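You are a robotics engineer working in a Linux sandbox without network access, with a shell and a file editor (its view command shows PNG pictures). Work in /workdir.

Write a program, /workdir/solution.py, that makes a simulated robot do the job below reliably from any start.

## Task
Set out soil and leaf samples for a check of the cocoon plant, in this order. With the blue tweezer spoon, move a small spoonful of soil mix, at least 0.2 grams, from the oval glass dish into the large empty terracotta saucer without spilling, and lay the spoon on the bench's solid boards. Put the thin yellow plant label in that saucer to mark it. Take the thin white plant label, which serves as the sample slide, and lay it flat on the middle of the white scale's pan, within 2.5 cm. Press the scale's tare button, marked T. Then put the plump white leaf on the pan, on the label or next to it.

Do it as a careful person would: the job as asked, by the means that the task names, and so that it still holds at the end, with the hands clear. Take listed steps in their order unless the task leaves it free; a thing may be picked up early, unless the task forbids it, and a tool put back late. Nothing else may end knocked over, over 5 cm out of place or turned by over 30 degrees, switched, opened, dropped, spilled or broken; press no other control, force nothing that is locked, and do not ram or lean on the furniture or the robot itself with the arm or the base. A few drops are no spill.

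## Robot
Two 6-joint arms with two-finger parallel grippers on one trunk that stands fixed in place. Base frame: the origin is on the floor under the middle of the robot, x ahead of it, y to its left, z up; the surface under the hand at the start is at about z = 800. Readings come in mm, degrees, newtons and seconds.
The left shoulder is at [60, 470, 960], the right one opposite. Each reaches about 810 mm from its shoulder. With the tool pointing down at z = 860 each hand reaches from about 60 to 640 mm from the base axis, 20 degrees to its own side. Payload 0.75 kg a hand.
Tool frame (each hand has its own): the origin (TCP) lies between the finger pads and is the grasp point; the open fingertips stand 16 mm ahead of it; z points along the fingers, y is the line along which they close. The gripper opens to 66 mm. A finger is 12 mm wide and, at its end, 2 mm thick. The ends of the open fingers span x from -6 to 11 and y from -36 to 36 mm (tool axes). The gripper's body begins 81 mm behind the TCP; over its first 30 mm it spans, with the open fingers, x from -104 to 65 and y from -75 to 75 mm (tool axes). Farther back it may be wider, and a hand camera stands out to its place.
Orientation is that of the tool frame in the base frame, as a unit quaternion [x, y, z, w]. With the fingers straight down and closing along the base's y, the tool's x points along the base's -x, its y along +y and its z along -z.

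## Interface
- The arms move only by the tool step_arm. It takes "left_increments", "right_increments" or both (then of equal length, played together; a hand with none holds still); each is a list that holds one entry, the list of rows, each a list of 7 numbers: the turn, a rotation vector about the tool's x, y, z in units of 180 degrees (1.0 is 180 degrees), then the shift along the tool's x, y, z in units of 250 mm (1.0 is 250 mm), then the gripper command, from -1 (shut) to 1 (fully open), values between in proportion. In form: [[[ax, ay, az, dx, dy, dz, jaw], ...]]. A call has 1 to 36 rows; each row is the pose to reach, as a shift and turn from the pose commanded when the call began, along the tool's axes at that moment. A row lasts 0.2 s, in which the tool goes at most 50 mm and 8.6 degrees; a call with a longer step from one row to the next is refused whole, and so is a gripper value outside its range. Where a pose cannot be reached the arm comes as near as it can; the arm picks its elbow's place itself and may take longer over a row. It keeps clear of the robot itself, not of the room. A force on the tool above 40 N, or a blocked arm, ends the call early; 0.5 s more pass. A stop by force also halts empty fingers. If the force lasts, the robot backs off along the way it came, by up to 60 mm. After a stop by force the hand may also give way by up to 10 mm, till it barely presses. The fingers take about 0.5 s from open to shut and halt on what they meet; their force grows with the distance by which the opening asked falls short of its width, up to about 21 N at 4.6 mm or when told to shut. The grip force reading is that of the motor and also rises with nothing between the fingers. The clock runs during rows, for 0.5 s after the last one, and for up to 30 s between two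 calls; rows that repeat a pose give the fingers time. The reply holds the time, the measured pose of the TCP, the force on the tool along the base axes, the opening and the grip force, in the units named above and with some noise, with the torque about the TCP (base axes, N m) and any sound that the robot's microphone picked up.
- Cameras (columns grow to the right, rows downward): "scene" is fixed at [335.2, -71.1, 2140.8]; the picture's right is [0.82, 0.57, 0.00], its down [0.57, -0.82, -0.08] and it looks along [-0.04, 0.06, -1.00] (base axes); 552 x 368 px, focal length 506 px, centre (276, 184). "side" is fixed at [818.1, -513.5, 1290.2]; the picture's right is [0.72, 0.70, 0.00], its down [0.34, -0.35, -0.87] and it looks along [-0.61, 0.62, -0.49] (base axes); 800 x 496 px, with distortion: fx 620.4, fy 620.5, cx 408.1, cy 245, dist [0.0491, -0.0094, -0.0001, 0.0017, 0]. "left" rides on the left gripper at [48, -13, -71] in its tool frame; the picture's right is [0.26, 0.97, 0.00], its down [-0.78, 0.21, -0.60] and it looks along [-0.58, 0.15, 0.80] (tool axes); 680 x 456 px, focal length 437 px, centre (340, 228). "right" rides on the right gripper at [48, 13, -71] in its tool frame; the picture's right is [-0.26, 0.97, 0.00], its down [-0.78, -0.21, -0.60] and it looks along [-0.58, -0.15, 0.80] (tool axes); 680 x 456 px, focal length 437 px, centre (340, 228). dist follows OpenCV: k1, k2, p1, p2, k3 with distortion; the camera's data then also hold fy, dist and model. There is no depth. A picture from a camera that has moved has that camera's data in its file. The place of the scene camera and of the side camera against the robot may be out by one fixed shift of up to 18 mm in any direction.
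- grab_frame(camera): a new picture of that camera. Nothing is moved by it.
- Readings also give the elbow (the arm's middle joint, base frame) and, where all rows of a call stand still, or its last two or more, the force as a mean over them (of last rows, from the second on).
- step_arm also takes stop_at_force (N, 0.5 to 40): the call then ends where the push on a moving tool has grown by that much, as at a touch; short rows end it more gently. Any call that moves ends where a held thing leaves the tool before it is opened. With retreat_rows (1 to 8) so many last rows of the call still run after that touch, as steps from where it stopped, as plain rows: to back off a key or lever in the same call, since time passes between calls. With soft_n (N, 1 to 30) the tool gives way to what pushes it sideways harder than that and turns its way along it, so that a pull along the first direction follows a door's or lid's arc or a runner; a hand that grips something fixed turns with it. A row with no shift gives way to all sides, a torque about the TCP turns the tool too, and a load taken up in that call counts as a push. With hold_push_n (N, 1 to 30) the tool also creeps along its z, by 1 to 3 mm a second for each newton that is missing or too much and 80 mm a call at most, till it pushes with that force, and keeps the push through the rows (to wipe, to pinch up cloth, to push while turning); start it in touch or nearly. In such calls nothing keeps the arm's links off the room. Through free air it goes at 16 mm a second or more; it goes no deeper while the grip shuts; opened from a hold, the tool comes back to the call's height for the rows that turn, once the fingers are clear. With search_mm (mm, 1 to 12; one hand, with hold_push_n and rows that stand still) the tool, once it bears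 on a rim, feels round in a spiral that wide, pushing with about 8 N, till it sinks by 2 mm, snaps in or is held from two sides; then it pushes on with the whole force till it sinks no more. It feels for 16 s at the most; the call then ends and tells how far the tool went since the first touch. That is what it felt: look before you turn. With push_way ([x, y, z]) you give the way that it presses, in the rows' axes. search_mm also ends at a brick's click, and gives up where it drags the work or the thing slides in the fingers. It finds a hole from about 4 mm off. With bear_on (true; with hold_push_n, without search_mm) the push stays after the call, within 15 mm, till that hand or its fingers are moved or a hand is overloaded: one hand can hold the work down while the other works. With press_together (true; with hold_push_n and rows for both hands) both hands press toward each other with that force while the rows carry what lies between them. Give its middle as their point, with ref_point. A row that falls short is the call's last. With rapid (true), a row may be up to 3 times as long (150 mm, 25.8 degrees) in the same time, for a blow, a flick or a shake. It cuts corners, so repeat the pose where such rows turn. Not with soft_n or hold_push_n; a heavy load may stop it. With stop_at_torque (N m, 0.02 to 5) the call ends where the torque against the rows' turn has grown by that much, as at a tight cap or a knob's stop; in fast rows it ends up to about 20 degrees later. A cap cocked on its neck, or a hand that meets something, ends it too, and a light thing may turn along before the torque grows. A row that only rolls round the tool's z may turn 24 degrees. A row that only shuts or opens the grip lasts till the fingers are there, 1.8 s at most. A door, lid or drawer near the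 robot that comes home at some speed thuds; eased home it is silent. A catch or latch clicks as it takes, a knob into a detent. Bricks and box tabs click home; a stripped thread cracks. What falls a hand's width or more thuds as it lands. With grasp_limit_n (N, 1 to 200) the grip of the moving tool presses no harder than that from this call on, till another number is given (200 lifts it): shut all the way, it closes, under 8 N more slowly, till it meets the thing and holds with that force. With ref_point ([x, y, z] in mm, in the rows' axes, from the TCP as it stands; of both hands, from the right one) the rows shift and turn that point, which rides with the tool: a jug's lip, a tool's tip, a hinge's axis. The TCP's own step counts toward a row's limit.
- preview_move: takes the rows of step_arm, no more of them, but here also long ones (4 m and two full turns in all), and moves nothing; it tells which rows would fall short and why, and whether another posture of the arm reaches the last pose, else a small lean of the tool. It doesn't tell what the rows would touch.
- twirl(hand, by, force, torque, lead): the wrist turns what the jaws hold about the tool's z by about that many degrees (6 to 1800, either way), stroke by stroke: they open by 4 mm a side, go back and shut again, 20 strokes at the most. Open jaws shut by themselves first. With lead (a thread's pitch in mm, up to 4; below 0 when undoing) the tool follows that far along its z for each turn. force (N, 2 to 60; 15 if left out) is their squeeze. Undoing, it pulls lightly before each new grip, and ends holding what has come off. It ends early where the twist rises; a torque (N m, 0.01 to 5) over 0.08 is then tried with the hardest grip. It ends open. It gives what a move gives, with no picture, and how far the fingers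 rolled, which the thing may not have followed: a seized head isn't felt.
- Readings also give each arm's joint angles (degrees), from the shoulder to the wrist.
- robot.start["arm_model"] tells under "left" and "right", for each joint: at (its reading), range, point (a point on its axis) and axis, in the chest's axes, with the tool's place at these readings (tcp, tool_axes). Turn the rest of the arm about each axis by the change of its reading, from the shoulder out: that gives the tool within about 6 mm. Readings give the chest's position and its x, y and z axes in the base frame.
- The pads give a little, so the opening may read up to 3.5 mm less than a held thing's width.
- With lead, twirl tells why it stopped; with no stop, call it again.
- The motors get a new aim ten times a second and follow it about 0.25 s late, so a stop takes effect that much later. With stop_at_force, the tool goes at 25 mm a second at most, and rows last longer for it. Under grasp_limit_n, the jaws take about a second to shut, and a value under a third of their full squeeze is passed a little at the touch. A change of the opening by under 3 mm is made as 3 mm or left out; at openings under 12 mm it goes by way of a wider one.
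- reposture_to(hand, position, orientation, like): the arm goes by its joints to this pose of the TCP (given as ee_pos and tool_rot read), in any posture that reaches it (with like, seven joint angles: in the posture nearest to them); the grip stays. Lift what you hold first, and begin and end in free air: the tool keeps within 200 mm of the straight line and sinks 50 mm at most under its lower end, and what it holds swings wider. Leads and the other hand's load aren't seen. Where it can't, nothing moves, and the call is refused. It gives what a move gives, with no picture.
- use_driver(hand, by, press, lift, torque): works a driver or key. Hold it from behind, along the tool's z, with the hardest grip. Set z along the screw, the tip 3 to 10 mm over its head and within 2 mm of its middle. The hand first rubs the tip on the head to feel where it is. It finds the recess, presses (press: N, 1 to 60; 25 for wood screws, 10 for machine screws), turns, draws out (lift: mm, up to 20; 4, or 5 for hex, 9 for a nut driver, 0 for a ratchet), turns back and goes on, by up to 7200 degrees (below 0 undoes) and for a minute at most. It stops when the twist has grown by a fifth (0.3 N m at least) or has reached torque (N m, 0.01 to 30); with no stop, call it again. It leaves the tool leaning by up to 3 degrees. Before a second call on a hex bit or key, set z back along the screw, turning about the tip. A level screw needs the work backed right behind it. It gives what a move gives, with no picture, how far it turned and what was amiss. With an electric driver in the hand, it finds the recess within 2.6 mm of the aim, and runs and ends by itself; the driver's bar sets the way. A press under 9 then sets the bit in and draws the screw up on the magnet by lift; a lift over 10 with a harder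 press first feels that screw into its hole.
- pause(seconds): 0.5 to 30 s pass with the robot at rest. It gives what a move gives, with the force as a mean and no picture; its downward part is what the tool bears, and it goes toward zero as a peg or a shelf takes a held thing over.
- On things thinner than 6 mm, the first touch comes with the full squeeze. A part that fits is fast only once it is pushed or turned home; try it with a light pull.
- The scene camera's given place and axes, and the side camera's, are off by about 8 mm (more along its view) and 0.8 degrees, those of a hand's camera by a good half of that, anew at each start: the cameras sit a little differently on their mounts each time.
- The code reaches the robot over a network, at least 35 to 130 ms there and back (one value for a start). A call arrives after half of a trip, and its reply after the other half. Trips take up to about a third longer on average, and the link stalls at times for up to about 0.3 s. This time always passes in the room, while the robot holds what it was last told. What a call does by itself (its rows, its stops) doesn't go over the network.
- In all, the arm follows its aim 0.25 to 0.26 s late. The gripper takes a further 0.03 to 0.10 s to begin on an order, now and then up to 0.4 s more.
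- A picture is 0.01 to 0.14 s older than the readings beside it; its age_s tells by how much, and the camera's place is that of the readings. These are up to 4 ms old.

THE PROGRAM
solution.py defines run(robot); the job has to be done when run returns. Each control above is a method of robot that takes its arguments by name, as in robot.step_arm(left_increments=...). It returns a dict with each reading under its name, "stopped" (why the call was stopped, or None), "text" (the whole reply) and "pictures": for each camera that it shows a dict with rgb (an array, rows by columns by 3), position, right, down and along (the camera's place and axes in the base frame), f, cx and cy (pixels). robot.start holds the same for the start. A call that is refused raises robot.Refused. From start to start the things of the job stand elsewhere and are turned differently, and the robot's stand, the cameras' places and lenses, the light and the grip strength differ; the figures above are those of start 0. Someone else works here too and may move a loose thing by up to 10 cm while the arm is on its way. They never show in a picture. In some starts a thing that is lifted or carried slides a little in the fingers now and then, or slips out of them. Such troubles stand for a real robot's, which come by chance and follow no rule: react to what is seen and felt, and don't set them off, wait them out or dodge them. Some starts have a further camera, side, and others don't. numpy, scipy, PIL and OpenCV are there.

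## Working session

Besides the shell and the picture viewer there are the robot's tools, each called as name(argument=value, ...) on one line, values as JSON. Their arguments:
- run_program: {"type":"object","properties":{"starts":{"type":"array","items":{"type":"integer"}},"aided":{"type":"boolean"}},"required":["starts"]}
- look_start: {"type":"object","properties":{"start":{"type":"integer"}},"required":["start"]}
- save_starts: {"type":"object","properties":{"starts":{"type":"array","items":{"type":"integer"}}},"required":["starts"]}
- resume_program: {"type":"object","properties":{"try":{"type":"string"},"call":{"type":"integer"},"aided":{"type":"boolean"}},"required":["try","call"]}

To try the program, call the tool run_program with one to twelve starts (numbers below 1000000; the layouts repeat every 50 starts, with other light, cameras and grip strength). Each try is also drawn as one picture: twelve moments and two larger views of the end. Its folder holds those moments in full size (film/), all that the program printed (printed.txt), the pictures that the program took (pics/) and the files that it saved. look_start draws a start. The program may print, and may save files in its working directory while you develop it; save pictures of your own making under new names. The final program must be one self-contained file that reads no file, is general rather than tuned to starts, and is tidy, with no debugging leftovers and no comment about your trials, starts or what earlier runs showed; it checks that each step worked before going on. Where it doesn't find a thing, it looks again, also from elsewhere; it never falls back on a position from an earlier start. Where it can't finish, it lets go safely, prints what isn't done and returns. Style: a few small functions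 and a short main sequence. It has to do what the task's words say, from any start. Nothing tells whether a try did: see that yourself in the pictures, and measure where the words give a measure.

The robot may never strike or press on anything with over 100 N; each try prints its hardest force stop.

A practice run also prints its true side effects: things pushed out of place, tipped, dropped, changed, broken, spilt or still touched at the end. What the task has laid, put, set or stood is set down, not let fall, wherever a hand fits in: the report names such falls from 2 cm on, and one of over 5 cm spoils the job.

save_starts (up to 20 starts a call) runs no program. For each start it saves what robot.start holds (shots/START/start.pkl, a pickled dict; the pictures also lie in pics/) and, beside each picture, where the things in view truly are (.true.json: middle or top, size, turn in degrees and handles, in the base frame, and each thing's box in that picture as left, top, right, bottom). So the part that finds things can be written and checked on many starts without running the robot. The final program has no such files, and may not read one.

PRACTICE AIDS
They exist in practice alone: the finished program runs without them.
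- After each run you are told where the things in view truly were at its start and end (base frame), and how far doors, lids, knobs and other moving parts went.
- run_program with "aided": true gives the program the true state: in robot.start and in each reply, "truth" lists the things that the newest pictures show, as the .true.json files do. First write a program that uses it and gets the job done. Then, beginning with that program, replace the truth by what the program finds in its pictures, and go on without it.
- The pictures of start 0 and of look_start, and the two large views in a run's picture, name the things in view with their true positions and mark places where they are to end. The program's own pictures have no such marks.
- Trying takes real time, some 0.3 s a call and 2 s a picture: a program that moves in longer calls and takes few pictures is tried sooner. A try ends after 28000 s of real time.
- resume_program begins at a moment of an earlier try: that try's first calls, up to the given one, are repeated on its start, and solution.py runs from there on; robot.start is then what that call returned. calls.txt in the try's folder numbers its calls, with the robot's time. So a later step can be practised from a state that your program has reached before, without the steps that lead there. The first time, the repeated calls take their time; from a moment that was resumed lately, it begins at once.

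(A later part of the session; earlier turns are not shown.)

run_program(starts=[0,6,8,9,16,113,125,130,245,321], aided=true)

```text
start 0: the program ran to its end; ended at 71 s after 45 calls; force stops 0; side effects: label doesn't lie flat; picture: runs/009_start0/film.png
truly, at the start (base frame, mm): tweezer spoon middle [270.0, -167.0, 805.0], turned 85.0 degrees; oval glass dish middle [410.0, 45.0, 826.0], turned 0.0 degrees; pot saucer middle [430.0, -160.0, 810.0], turned -90.0 degrees; potting bench top [460.0, 0.0, 800.0], turned -90.0 degrees; plant label middle [570.0, -130.0, 861.0], turned 0.0 degrees; plant label middle [576.0, 220.0, 848.0], turned 0.0 degrees; kitchen scale pan top [408.0, 290.0, 818.0], turned -90.0 degrees; kitchen scale tare button middle [304.0, 235.0, 819.0], slid to -0.0 (shut 0.0, open 2.0); cocoon plant leaf middle [535.0, 279.0, 805.0], turned -129.0 degrees; sprung prong of the tweezer spoon middle [261.0, -194.0, 805.0], turned to -0.0 degrees (shut 0.0, open 15.0); kitchen scale middle [390.0, 290.0, 809.0], turned -90.0 degrees; little terracotta pot middle [570.0, -130.0, 830.0], turned -90.0 degrees; shrivelled leaf middle [543.0, -232.0, 803.0], turned -55.0 degrees; tool drawer middle [416.0, 0.0, 705.0], slid to 0.0 (shut 0.0, open 320.0); little terracotta pot middle [620.0, 220.0, 830.0], turned -90.0 degrees; cream glazed pot middle [575.0, -385.0, 858.0], turned -90.0 degrees
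truly, at the end (base frame, mm): tweezer spoon middle [270.0, -167.0, 805.0], turned 85.0 degrees; oval glass dish middle [410.0, 45.0, 826.0], turned 0.0 degrees; pot saucer middle [430.0, -160.0, 810.0], turned -90.0 degrees; potting bench top [460.0, 0.0, 800.0], turned -90.0 degrees; plant label middle [570.0, -130.0, 861.0], turned 0.0 degrees; plant label middle [576.0, 220.0, 848.0], turned 0.0 degrees; kitchen scale pan top [408.0, 290.0, 818.0], turned -90.0 degrees; kitchen scale tare button middle [304.0, 235.0, 819.0], slid to -0.0 (shut 0.0, open 2.0); cocoon plant leaf middle [535.0, 279.0, 805.0], turned -129.0 degrees; kitchen scale middle [390.0, 290.0, 809.0], turned -90.0 degrees; sprung prong of the tweezer spoon middle [261.0, -194.0, 805.0], turned to -0.0 degrees (shut 0.0, open 15.0); cream glazed pot middle [575.0, -385.0, 858.0], turned -90.0 degrees; lid middle [600.0, 555.0, 894.0], turned -90.0 degrees; shrivelled leaf middle [543.0, -232.0, 803.0], turned -55.0 degrees; pebble cup middle [575.0, -545.0, 838.0], turned -90.0 degrees; label drawer middle [417.0, 538.0, 705.0], slid to 0.0 (shut 0.0, open 320.0)
truly, parts that move: kitchen scale tare button slides from 0 (shut) to 2 (open) mm: -0 at the start, -0 to -0 on the way, -0 at the end; sprung prong of the tweezer spoon turns from 0 (shut) to 15 (open) degrees: -0 at the start, -0 to -0 on the way, -0 at the end; tool drawer slides from 0 (shut) to 320 (open) mm: 0 at the start, 0 to 0 on the way, 0 at the end; cloth drawer slides from 0 (shut) to 320 (open) mm: 0 at the start, 0 to 0 on the way, 0 at the end; label drawer slides from 0 (shut) to 320 (open) mm: 0 at the start, 0 to 0 on the way, 0 at the end

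start 6: the program ran to its end; ended at 70 s after 45 calls; force stops 0; side effects: label doesn't lie flat; picture: runs/009_start6/film.png
truly, at the start (base frame, mm): tweezer spoon middle [275.0, -257.0, 805.0], turned 92.0 degrees; oval glass dish middle [410.0, -55.0, 826.0], turned 0.0 degrees; pot saucer middle [430.0, -260.0, 810.0], turned -90.0 degrees; potting bench top [460.0, -100.0, 800.0], turned -90.0 degrees; plant label middle [570.0, -230.0, 861.0], turned 0.0 degrees; plant label middle [576.0, 120.0, 848.0], turned 0.0 degrees; kitchen scale pan top [408.0, 190.0, 818.0], turned -90.0 degrees; kitchen scale tare button middle [304.0, 135.0, 819.0], slid to -0.0 (shut 0.0, open 2.0); cocoon plant leaf middle [539.0, 221.0, 805.0], turned -129.0 degrees; kitchen scale middle [390.0, 190.0, 809.0], turned -90.0 degrees; sprung prong of the tweezer spoon middle [269.0, -285.0, 805.0], turned to -0.0 degrees (shut 0.0, open 15.0); little terracotta pot middle [620.0, 120.0, 830.0], turned -90.0 degrees; fertiliser saucer middle [625.0, 290.0, 809.0], turned -90.0 degrees; little terracotta pot middle [570.0, -230.0, 830.0], turned -90.0 degrees; lid middle [600.0, 455.0, 894.0], turned -90.0 degrees; shrivelled leaf middle [543.0, -332.0, 803.0], turned -55.0 degrees
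truly, at the end (base frame, mm): tweezer spoon middle [275.0, -257.0, 805.0], turned 92.0 degrees; oval glass dish middle [410.0, -55.0, 826.0], turned 0.0 degrees; pot saucer middle [430.0, -260.0, 810.0], turned -90.0 degrees; potting bench top [460.0, -100.0, 800.0], turned -90.0 degrees; plant label middle [570.0, -230.0, 861.0], turned 0.0 degrees; plant label middle [576.0, 120.0, 848.0], turned 0.0 degrees; kitchen scale pan top [408.0, 190.0, 818.0], turned -90.0 degrees; kitchen scale tare button middle [304.0, 135.0, 819.0], slid to -0.0 (shut 0.0, open 2.0); cocoon plant leaf middle [539.0, 221.0, 805.0], turned -129.0 degrees; sprung prong of the tweezer spoon middle [269.0, -285.0, 805.0], turned to -0.0 degrees (shut 0.0, open 15.0); kitchen scale middle [390.0, 190.0, 809.0], turned -90.0 degrees; lid middle [600.0, 455.0, 894.0], turned -90.0 degrees; shrivelled leaf middle [543.0, -332.0, 803.0], turned -55.0 degrees; cream glazed pot middle [575.0, -485.0, 858.0], turned -90.0 degrees; fertiliser jar middle [600.0, 455.0, 849.0], turned -90.0 degrees; little terracotta pot middle [570.0, -230.0, 830.0], turned -90.0 degrees
truly, parts that move: kitchen scale tare button slides from 0 (shut) to 2 (open) mm: -0 at the start, -0 to -0 on the way, -0 at the end; sprung prong of the tweezer spoon turns from 0 (shut) to 15 (open) degrees: -0 at the start, -0 to -0 on the way, -0 at the end; tool drawer slides from 0 (shut) to 320 (open) mm: 0 at the start, 0 to 0 on the way, 0 at the end

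start 8: the program ran to its end; ended at 71 s after 45 calls; force stops 0; side effects: label doesn't lie flat; picture: runs/009_start8/film.png
truly, at the start (base frame, mm): tweezer spoon middle [275.0, -222.0, 805.0], turned 51.0 degrees; oval glass dish middle [393.0, -30.0, 826.0], turned -1.0 degrees; pot saucer middle [421.0, -283.0, 810.0], turned -91.0 degrees; potting bench top [460.0, -100.0, 800.0], turned -90.0 degrees; plant label middle [570.0, -230.0, 861.0], turned 0.0 degrees; plant label middle [576.0, 120.0, 848.0], turned 0.0 degrees; kitchen scale pan top [408.0, 190.0, 818.0], turned -90.0 degrees; kitchen scale tare button middle [304.0, 135.0, 819.0], slid to -0.0 (shut 0.0, open 2.0); cocoon plant leaf middle [523.0, 143.0, 805.0], turned 83.0 degrees; sprung prong of the tweezer spoon middle [252.0, -239.0, 805.0], turned to -0.0 degrees (shut 0.0, open 15.0); little terracotta pot middle [570.0, -230.0, 830.0], turned -90.0 degrees; kitchen scale middle [390.0, 190.0, 809.0], turned -90.0 degrees; shrivelled leaf middle [543.0, -332.0, 803.0], turned -55.0 degrees; cream glazed pot middle [575.0, -485.0, 858.0], turned -90.0 degrees; little terracotta pot middle [620.0, 120.0, 830.0], turned -90.0 degrees
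truly, at the end (base frame, mm): tweezer spoon middle [275.0, -222.0, 805.0], turned 51.0 degrees; oval glass dish middle [393.0, -30.0, 826.0], turned -1.0 degrees; pot saucer middle [421.0, -283.0, 810.0], turned -91.0 degrees; potting bench top [460.0, -100.0, 800.0], turned -90.0 degrees; plant label middle [570.0, -230.0, 861.0], turned 0.0 degrees; plant label middle [576.0, 120.0, 848.0], turned 0.0 degrees; kitchen scale pan top [408.0, 190.0, 818.0], turned -90.0 degrees; kitchen scale tare button middle [304.0, 135.0, 819.0], slid to -0.0 (shut 0.0, open 2.0); cocoon plant leaf middle [523.0, 143.0, 805.0], turned 83.0 degrees; sprung prong of the tweezer spoon middle [252.0, -239.0, 805.0], turned to -0.0 degrees (shut 0.0, open 15.0); kitchen scale middle [390.0, 190.0, 809.0], turned -90.0 degrees; lid middle [600.0, 455.0, 894.0], turned -90.0 degrees; shrivelled leaf middle [543.0, -332.0, 803.0], turned -55.0 degrees; cream glazed pot middle [575.0, -485.0, 858.0], turned -90.0 degrees; fertiliser jar middle [600.0, 455.0, 849.0], turned -90.0 degrees; label drawer middle [417.0, 438.0, 705.0], slid to 0.0 (shut 0.0, open 320.0)
truly, parts that move: kitchen scale tare button slides from 0 (shut) to 2 (open) mm: -0 at the start, -0 to -0 on the way, -0 at the end; sprung prong of the tweezer spoon turns from 0 (shut) to 15 (open) degrees: -0 at the start, -0 to -0 on the way, -0 at the end; label drawer slides from 0 (shut) to 320 (open) mm: 0 at the start, 0 to 0 on the way, 0 at the end; tool drawer slides from 0 (shut) to 320 (open) mm: 0 at the start, 0 to 0 on the way, 0 at the end; cloth drawer slides from 0 (shut) to 320 (open) mm: 0 at the start, 0 to 0 on the way, 0 at the end

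start 9: the program ran to its end; ended at 74 s after 45 calls; force stops 0; side effects: label doesn't lie flat; picture: runs/009_start9/film.png
truly, at the start (base frame, mm): tweezer spoon middle [314.0, -265.0, 805.0], turned 67.0 degrees; oval glass dish middle [410.0, -5.0, 826.0], turned 0.0 degrees; pot saucer middle [430.0, -210.0, 810.0], turned -90.0 degrees; potting bench top [460.0, -50.0, 800.0], turned -90.0 degrees; plant label middle [570.0, -180.0, 861.0], turned 0.0 degrees; plant label middle [576.0, 170.0, 848.0], turned 0.0 degrees; kitchen scale pan top [408.0, 240.0, 818.0], turned -90.0 degrees; kitchen scale tare button middle [304.0, 185.0, 819.0], slid to -0.0 (shut 0.0, open 2.0); cocoon plant leaf middle [585.0, 240.0, 805.0], turned 4.0 degrees; little terracotta pot middle [570.0, -180.0, 830.0], turned -90.0 degrees; kitchen scale middle [390.0, 240.0, 809.0], turned -90.0 degrees; tool drawer middle [416.0, -50.0, 705.0], slid to 0.0 (shut 0.0, open 320.0); shrivelled leaf middle [543.0, -282.0, 803.0], turned -55.0 degrees; little terracotta pot middle [620.0, 170.0, 830.0], turned -90.0 degrees; cream glazed pot middle [575.0, -435.0, 858.0], turned -90.0 degrees
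truly, at the end (base frame, mm): tweezer spoon middle [314.0, -265.0, 805.0], turned 67.0 degrees; oval glass dish middle [410.0, -5.0, 826.0], turned 0.0 degrees; pot saucer middle [430.0, -210.0, 810.0], turned -90.0 degrees; potting bench top [460.0, -50.0, 800.0], turned -90.0 degrees; plant label middle [570.0, -180.0, 861.0], turned 0.0 degrees; plant label middle [576.0, 170.0, 848.0], turned 0.0 degrees; kitchen scale pan top [408.0, 240.0, 818.0], turned -90.0 degrees; kitchen scale tare button middle [304.0, 185.0, 819.0], slid to -0.0 (shut 0.0, open 2.0); cocoon plant leaf middle [585.0, 240.0, 805.0], turned 4.0 degrees; kitchen scale middle [390.0, 240.0, 809.0], turned -90.0 degrees; cream glazed pot middle [575.0, -435.0, 858.0], turned -90.0 degrees; lid middle [600.0, 505.0, 894.0], turned -90.0 degrees; shrivelled leaf middle [543.0, -282.0, 803.0], turned -55.0 degrees; fertiliser jar middle [600.0, 505.0, 849.0], turned -90.0 degrees; label drawer middle [417.0, 488.0, 705.0], slid to 0.0 (shut 0.0, open 320.0); little terracotta pot middle [570.0, -180.0, 830.0], turned -90.0 degrees
truly, parts that move: kitchen scale tare button slides from 0 (shut) to 2 (open) mm: -0 at the start, -0 to -0 on the way, -0 at the end; tool drawer slides from 0 (shut) to 320 (open) mm: 0 at the start, 0 to 0 on the way, 0 at the end; label drawer slides from 0 (shut) to 320 (open) mm: 0 at the start, 0 to 0 on the way, 0 at the end; sprung prong of the tweezer spoon turns from 0 (shut) to 15 (open) degrees: -0 at the start, -0 to -0 on the way, -0 at the end

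start 16: the program ran to its end; ended at 73 s after 45 calls; force stops 0; side effects: label doesn't lie flat; picture: runs/009_start16/film.png
truly, at the start (base frame, mm): tweezer spoon middle [327.0, -356.0, 805.0], turned 139.0 degrees; oval glass dish middle [460.0, -55.0, 826.0], turned 0.0 degrees; pot saucer middle [480.0, -260.0, 810.0], turned -90.0 degrees; potting bench top [510.0, -100.0, 800.0], turned -90.0 degrees; plant label middle [620.0, -230.0, 861.0], turned 0.0 degrees; plant label middle [626.0, 120.0, 848.0], turned 0.0 degrees; kitchen scale pan top [458.0, 190.0, 818.0], turned -90.0 degrees; kitchen scale tare button middle [354.0, 135.0, 819.0], slid to -0.0 (shut 0.0, open 2.0); cocoon plant leaf middle [718.0, 198.0, 805.0], turned 49.0 degrees; kitchen scale middle [440.0, 190.0, 809.0], turned -90.0 degrees; sprung prong of the tweezer spoon middle [343.0, -379.0, 805.0], turned to -0.0 degrees (shut 0.0, open 15.0); little terracotta pot middle [620.0, -230.0, 830.0], turned -90.0 degrees; shrivelled leaf middle [593.0, -332.0, 803.0], turned -55.0 degrees
truly, at the end (base frame, mm): tweezer spoon middle [327.0, -356.0, 805.0], turned 139.0 degrees; oval glass dish middle [460.0, -55.0, 826.0], turned 0.0 degrees; pot saucer middle [480.0, -260.0, 810.0], turned -90.0 degrees; potting bench top [510.0, -100.0, 800.0], turned -90.0 degrees; plant label middle [620.0, -230.0, 861.0], turned 0.0 degrees; plant label middle [626.0, 120.0, 848.0], turned 0.0 degrees; kitchen scale pan top [458.0, 190.0, 818.0], turned -90.0 degrees; kitchen scale tare button middle [354.0, 135.0, 819.0], slid to -0.0 (shut 0.0, open 2.0); cocoon plant leaf middle [718.0, 198.0, 805.0], turned 49.0 degrees; sprung prong of the tweezer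 spoon middle [343.0, -379.0, 805.0], turned to -0.0 degrees (shut 0.0, open 15.0); kitchen scale middle [440.0, 190.0, 809.0], turned -90.0 degrees; lid middle [650.0, 455.0, 894.0], turned -90.0 degrees; shrivelled leaf middle [593.0, -332.0, 803.0], turned -55.0 degrees; label drawer middle [467.0, 438.0, 705.0], slid to 0.0 (shut 0.0, open 320.0); cream glazed pot middle [625.0, -485.0, 858.0], turned -90.0 degrees; fertiliser jar middle [650.0, 455.0, 849.0], turned -90.0 degrees
truly, parts that move: kitchen scale tare button slides from 0 (shut) to 2 (open) mm: -0 at the start, -0 to -0 on the way, -0 at the end; sprung prong of the tweezer spoon turns from 0 (shut) to 15 (open) degrees: -0 at the start, -0 to -0 on the way, -0 at the end; label drawer slides from 0 (shut) to 320 (open) mm: 0 at the start, 0 to 0 on the way, 0 at the end; tool drawer slides from 0 (shut) to 320 (open) mm: 0 at the start, 0 to 0 on the way, 0 at the end

start 113: the program ran to its end; ended at 72 s after 45 calls; force stops 0; side effects: label doesn't lie flat; picture: runs/009_start113/film.png
truly, at the start (base frame, mm): tweezer spoon middle [286.0, -300.0, 805.0], turned 143.0 degrees; oval glass dish middle [410.0, -5.0, 826.0], turned 0.0 degrees; pot saucer middle [430.0, -210.0, 810.0], turned -90.0 degrees; plant label middle [570.0, -180.0, 861.0], turned 0.0 degrees; plant label middle [576.0, 170.0, 848.0], turned 0.0 degrees; kitchen scale pan top [408.0, 240.0, 818.0], turned -90.0 degrees; kitchen scale tare button middle [304.0, 185.0, 819.0], slid to -0.0 (shut 0.0, open 2.0); cocoon plant leaf middle [628.0, 249.0, 805.0], turned 35.0 degrees; sprung prong of the tweezer spoon middle [304.0, -322.0, 805.0], turned to -0.0 degrees (shut 0.0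, open 15.0); kitchen scale middle [390.0, 240.0, 809.0], turned -90.0 degrees; little terracotta pot middle [570.0, -180.0, 830.0], turned -90.0 degrees; shrivelled leaf middle [543.0, -282.0, 803.0], turned -55.0 degrees; cream glazed pot middle [575.0, -435.0, 858.0], turned -90.0 degrees; little terracotta pot middle [620.0, 170.0, 830.0], turned -90.0 degrees
truly, at the end (base frame, mm): tweezer spoon middle [286.0, -300.0, 805.0], turned 143.0 degrees; oval glass dish middle [410.0, -5.0, 826.0], turned 0.0 degrees; pot saucer middle [430.0, -210.0, 810.0], turned -90.0 degrees; potting bench top [460.0, -50.0, 800.0], turned -90.0 degrees; plant label middle [570.0, -180.0, 861.0], turned 0.0 degrees; plant label middle [576.0, 170.0, 848.0], turned 0.0 degrees; kitchen scale pan top [408.0, 240.0, 818.0], turned -90.0 degrees; kitchen scale tare button middle [304.0, 185.0, 819.0], slid to -0.0 (shut 0.0, open 2.0); cocoon plant leaf middle [628.0, 249.0, 805.0], turned 35.0 degrees; sprung prong of the tweezer spoon middle [304.0, -322.0, 805.0], turned to -0.0 degrees (shut 0.0, open 15.0); kitchen scale middle [390.0, 240.0, 809.0], turned -90.0 degrees; cream glazed pot middle [575.0, -435.0, 858.0], turned -90.0 degrees; lid middle [600.0, 505.0, 894.0], turned -90.0 degrees; shrivelled leaf middle [543.0, -282.0, 803.0], turned -55.0 degrees; fertiliser jar middle [600.0, 505.0, 849.0], turned -90.0 degrees; label drawer middle [417.0, 488.0, 705.0], slid to 0.0 (shut 0.0, open 320.0)
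truly, parts that move: kitchen scale tare button slides from 0 (shut) to 2 (open) mm: -0 at the start, -0 to -0 on the way, -0 at the end; sprung prong of the tweezer spoon turns from 0 (shut) to 15 (open) degrees: -0 at the start, -0 to -0 on the way, -0 at the end; label drawer slides from 0 (shut) to 320 (open) mm: 0 at the start, 0 to 0 on the way, 0 at the end; tool drawer slides from 0 (shut) to 320 (open) mm: 0 at the start, 0 to 0 on the way, 0 at the end

start 125: the program ran to its end; ended at 72 s after 45 calls; force stops 0; side effects: label doesn't lie flat; picture: runs/009_start125/film.png
truly, at the start (base frame, mm): tweezer spoon middle [374.0, -222.0, 805.0], turned 86.0 degrees; oval glass dish middle [499.0, 52.0, 826.0], turned 180.0 degrees; pot saucer middle [480.0, -160.0, 810.0], turned -90.0 degrees; plant label middle [620.0, -130.0, 861.0], turned 0.0 degrees; plant label middle [626.0, 220.0, 848.0], turned 0.0 degrees; kitchen scale pan top [458.0, 290.0, 818.0], turned -90.0 degrees; kitchen scale tare button middle [354.0, 235.0, 819.0], slid to -0.0 (shut 0.0, open 2.0); cocoon plant leaf middle [587.0, 287.0, 805.0], turned 133.0 degrees; kitchen scale middle [440.0, 290.0, 809.0], turned -90.0 degrees; sprung prong of the tweezer spoon middle [365.0, -249.0, 805.0], turned to -0.0 degrees (shut 0.0, open 15.0); little terracotta pot middle [670.0, 220.0, 830.0], turned -90.0 degrees; tool drawer middle [466.0, 0.0, 705.0], slid to 0.0 (shut 0.0, open 320.0); little terracotta pot middle [620.0, -130.0, 830.0], turned -90.0 degrees; fertiliser saucer middle [675.0, 390.0, 809.0], turned -90.0 degrees; shrivelled leaf middle [593.0, -232.0, 803.0], turned -55.0 degrees
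truly, at the end (base frame, mm): tweezer spoon middle [374.0, -222.0, 805.0], turned 86.0 degrees; oval glass dish middle [499.0, 52.0, 826.0], turned 180.0 degrees; pot saucer middle [480.0, -160.0, 810.0], turned -90.0 degrees; plant label middle [620.0, -130.0, 861.0], turned 0.0 degrees; plant label middle [626.0, 220.0, 848.0], turned 0.0 degrees; kitchen scale pan top [458.0, 290.0, 818.0], turned -90.0 degrees; kitchen scale tare button middle [354.0, 235.0, 819.0], slid to -0.0 (shut 0.0, open 2.0); cocoon plant leaf middle [587.0, 287.0, 805.0], turned 133.0 degrees; sprung prong of the tweezer spoon middle [365.0, -249.0, 805.0], turned to -0.0 degrees (shut 0.0, open 15.0); kitchen scale middle [440.0, 290.0, 809.0], turned -90.0 degrees; cream glazed pot middle [625.0, -385.0, 858.0], turned -90.0 degrees; shrivelled leaf middle [593.0, -232.0, 803.0], turned -55.0 degrees; cloth drawer middle [467.0, -533.0, 705.0], slid to 0.0 (shut 0.0, open 320.0); pebble cup middle [625.0, -545.0, 838.0], turned -90.0 degrees
truly, parts that move: kitchen scale tare button slides from 0 (shut) to 2 (open) mm: -0 at the start, -0 to -0 on the way, -0 at the end; sprung prong of the tweezer spoon turns from 0 (shut) to 15 (open) degrees: -0 at the start, -0 to -0 on the way, -0 at the end; tool drawer slides from 0 (shut) to 320 (open) mm: 0 at the start, 0 to 0 on the way, 0 at the end; cloth drawer slides from 0 (shut) to 320 (open) mm: 0 at the start, 0 to 0 on the way, 0 at the end

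start 130: the program ran to its end; ended at 72 s after 45 calls; force stops 0; side effects: label doesn't lie flat; picture: runs/009_start130/film.png
truly, at the start (base frame, mm): tweezer spoon middle [286.0, -155.0, 805.0], turned 54.0 degrees; oval glass dish middle [410.0, 45.0, 826.0], turned 0.0 degrees; pot saucer middle [430.0, -160.0, 810.0], turned -90.0 degrees; potting bench top [460.0, 0.0, 800.0], turned -90.0 degrees; plant label middle [570.0, -130.0, 861.0], turned 0.0 degrees; plant label middle [576.0, 220.0, 848.0], turned 0.0 degrees; kitchen scale pan top [408.0, 290.0, 818.0], turned -90.0 degrees; kitchen scale tare button middle [304.0, 235.0, 819.0], slid to -0.0 (shut 0.0, open 2.0); cocoon plant leaf middle [449.0, 396.0, 805.0], turned 165.0 degrees; sprung prong of the tweezer spoon middle [264.0, -173.0, 805.0], turned to -0.0 degrees (shut 0.0, open 15.0); little terracotta pot middle [570.0, -130.0, 830.0], turned -90.0 degrees; shrivelled leaf middle [543.0, -232.0, 803.0], turned -55.0 degrees; kitchen scale middle [390.0, 290.0, 809.0], turned -90.0 degrees; little terracotta pot middle [620.0, 220.0, 830.0], turned -90.0 degrees; cream glazed pot middle [575.0, -385.0, 858.0], turned -90.0 degrees
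truly, at the end (base frame, mm): tweezer spoon middle [286.0, -155.0, 805.0], turned 54.0 degrees; oval glass dish middle [410.0, 45.0, 826.0], turned 0.0 degrees; pot saucer middle [430.0, -160.0, 810.0], turned -90.0 degrees; potting bench top [460.0, 0.0, 800.0], turned -90.0 degrees; plant label middle [570.0, -130.0, 861.0], turned 0.0 degrees; plant label middle [576.0, 220.0, 848.0], turned 0.0 degrees; kitchen scale pan top [408.0, 290.0, 818.0], turned -90.0 degrees; kitchen scale tare button middle [304.0, 235.0, 819.0], slid to -0.0 (shut 0.0, open 2.0); cocoon plant leaf middle [449.0, 396.0, 805.0], turned 165.0 degrees; kitchen scale middle [390.0, 290.0, 809.0], turned -90.0 degrees; sprung prong of the tweezer spoon middle [264.0, -173.0, 805.0], turned to -0.0 degrees (shut 0.0, open 15.0); cream glazed pot middle [575.0, -385.0, 858.0], turned -90.0 degrees; shrivelled leaf middle [543.0, -232.0, 803.0], turned -55.0 degrees; lid middle [600.0, 555.0, 894.0], turned -90.0 degrees; pebble cup middle [575.0, -545.0, 838.0], turned -90.0 degrees; fertiliser jar middle [600.0, 555.0, 849.0], turned -90.0 degrees
truly, parts that move: kitchen scale tare button slides from 0 (shut) to 2 (open) mm: -0 at the start, -0 to -0 on the way, -0 at the end; sprung prong of the tweezer spoon turns from 0 (shut) to 15 (open) degrees: -0 at the start, -0 to -0 on the way, -0 at the end; label drawer slides from 0 (shut) to 320 (open) mm: 0 at the start, 0 to 0 on the way, 0 at the end; tool drawer slides from 0 (shut) to 320 (open) mm: 0 at the start, 0 to 0 on the way, 0 at the end

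start 245: the program ran to its end; ended at 70 s after 45 calls; force stops 0; side effects: label doesn't lie flat; picture: runs/009_start245/film.png
truly, at the start (base frame, mm): tweezer spoon middle [277.0, -345.0, 805.0], turned 69.0 degrees; oval glass dish middle [359.0, -36.0, 826.0], turned 4.0 degrees; pot saucer middle [430.0, -260.0, 810.0], turned -90.0 degrees; potting bench top [460.0, -100.0, 800.0], turned -90.0 degrees; plant label middle [570.0, -230.0, 861.0], turned 0.0 degrees; plant label middle [576.0, 120.0, 848.0], turned 0.0 degrees; kitchen scale pan top [408.0, 190.0, 818.0], turned -90.0 degrees; kitchen scale tare button middle [304.0, 135.0, 819.0], slid to -0.0 (shut 0.0, open 2.0); cocoon plant leaf middle [543.0, 134.0, 805.0], turned -105.0 degrees; kitchen scale middle [390.0, 190.0, 809.0], turned -90.0 degrees; little terracotta pot middle [620.0, 120.0, 830.0], turned -90.0 degrees; sprung prong of the tweezer spoon middle [261.0, -369.0, 805.0], turned to -0.0 degrees (shut 0.0, open 15.0); little terracotta pot middle [570.0, -230.0, 830.0], turned -90.0 degrees; tool drawer middle [416.0, -100.0, 705.0], slid to 0.0 (shut 0.0, open 320.0); shrivelled leaf middle [543.0, -332.0, 803.0], turned -55.0 degrees; fertiliser saucer middle [625.0, 290.0, 809.0], turned -90.0 degrees
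truly, at the end (base frame, mm): tweezer spoon middle [277.0, -345.0, 805.0], turned 69.0 degrees; oval glass dish middle [359.0, -36.0, 826.0], turned 4.0 degrees; pot saucer middle [430.0, -260.0, 810.0], turned -90.0 degrees; potting bench top [460.0, -100.0, 800.0], turned -90.0 degrees; plant label middle [570.0, -230.0, 861.0], turned 0.0 degrees; plant label middle [576.0, 120.0, 848.0], turned 0.0 degrees; kitchen scale pan top [408.0, 190.0, 818.0], turned -90.0 degrees; kitchen scale tare button middle [304.0, 135.0, 819.0], slid to -0.0 (shut 0.0, open 2.0); cocoon plant leaf middle [543.0, 134.0, 805.0], turned -105.0 degrees; kitchen scale middle [390.0, 190.0, 809.0], turned -90.0 degrees; lid middle [600.0, 455.0, 894.0], turned -90.0 degrees; shrivelled leaf middle [543.0, -332.0, 803.0], turned -55.0 degrees; cream glazed pot middle [575.0, -485.0, 858.0], turned -90.0 degrees; fertiliser jar middle [600.0, 455.0, 849.0], turned -90.0 degrees; label drawer middle [417.0, 438.0, 705.0], slid to 0.0 (shut 0.0, open 320.0); little terracotta pot middle [570.0, -230.0, 830.0], turned -90.0 degrees
truly, parts that move: kitchen scale tare button slides from 0 (shut) to 2 (open) mm: -0 at the start, -0 to -0 on the way, -0 at the end; sprung prong of the tweezer spoon turns from 0 (shut) to 15 (open) degrees: -0 at the start, -0 to -0 on the way, -0 at the end; tool drawer slides from 0 (shut) to 320 (open) mm: 0 at the start, 0 to 0 on the way, 0 at the end; label drawer slides from 0 (shut) to 320 (open) mm: 0 at the start, 0 to 0 on the way, 0 at the end; cloth drawer slides from 0 (shut) to 320 (open) mm: 0 at the start, 0 to 0 on the way, 0 at the end

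start 321: the program ran to its end; ended at 71 s after 45 calls; force stops 0; side effects: label doesn't lie flat; picture: runs/009_start321/film.png
truly, at the start (base frame, mm): tweezer spoon middle [361.0, -220.0, 805.0], turned 70.0 degrees; oval glass dish middle [495.0, 0.0, 826.0], turned 1.0 degrees; pot saucer middle [480.0, -210.0, 810.0], turned -90.0 degrees; potting bench top [510.0, -50.0, 800.0], turned -90.0 degrees; plant label middle [620.0, -180.0, 861.0], turned 0.0 degrees; plant label middle [626.0, 170.0, 848.0], turned 0.0 degrees; kitchen scale pan top [458.0, 240.0, 818.0], turned -90.0 degrees; kitchen scale tare button middle [354.0, 185.0, 819.0], slid to -0.0 (shut 0.0, open 2.0); cocoon plant leaf middle [585.0, 202.0, 805.0], turned 166.0 degrees; kitchen scale middle [440.0, 240.0, 809.0], turned -90.0 degrees; sprung prong of the tweezer spoon middle [345.0, -244.0, 805.0], turned to -0.0 degrees (shut 0.0, open 15.0); little terracotta pot middle [620.0, -180.0, 830.0], turned -90.0 degrees; little terracotta pot middle [670.0, 170.0, 830.0], turned -90.0 degrees; shrivelled leaf middle [593.0, -282.0, 803.0], turned -55.0 degrees; fertiliser saucer middle [675.0, 340.0, 809.0], turned -90.0 degrees; lid middle [650.0, 505.0, 894.0], turned -90.0 degrees
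truly, at the end (base frame, mm): tweezer spoon middle [361.0, -220.0, 805.0], turned 70.0 degrees; oval glass dish middle [495.0, 0.0, 826.0], turned 1.0 degrees; pot saucer middle [480.0, -210.0, 810.0], turned -90.0 degrees; potting bench top [510.0, -50.0, 800.0], turned -90.0 degrees; plant label middle [620.0, -180.0, 861.0], turned 0.0 degrees; plant label middle [626.0, 170.0, 848.0], turned 0.0 degrees; kitchen scale pan top [458.0, 240.0, 818.0], turned -90.0 degrees; kitchen scale tare button middle [354.0, 185.0, 819.0], slid to -0.0 (shut 0.0, open 2.0); cocoon plant leaf middle [585.0, 202.0, 805.0], turned 166.0 degrees; sprung prong of the tweezer spoon middle [345.0, -244.0, 805.0], turned to -0.0 degrees (shut 0.0, open 15.0); kitchen scale middle [440.0, 240.0, 809.0], turned -90.0 degrees; cream glazed pot middle [625.0, -435.0, 858.0], turned -90.0 degrees; lid middle [650.0, 505.0, 894.0], turned -90.0 degrees; shrivelled leaf middle [593.0, -282.0, 803.0], turned -55.0 degrees; fertiliser jar middle [650.0, 505.0, 849.0], turned -90.0 degrees
truly, parts that move: kitchen scale tare button slides from 0 (shut) to 2 (open) mm: -0 at the start, -0 to -0 on the way, -0 at the end; sprung prong of the tweezer spoon turns from 0 (shut) to 15 (open) degrees: -0 at the start, -0 to -0 on the way, -0 at the end; dial turns from 0 (shut) to 355 (open) degrees: 0 at the start, 0 to 0 on the way, 0 at the end; tool drawer slides from 0 (shut) to 320 (open) mm: 0 at the start, 0 to 0 on the way, 0 at the end; label drawer slides from 0 (shut) to 320 (open) mm: 0 at the start, 0 to 0 on the way, 0 at the end
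```

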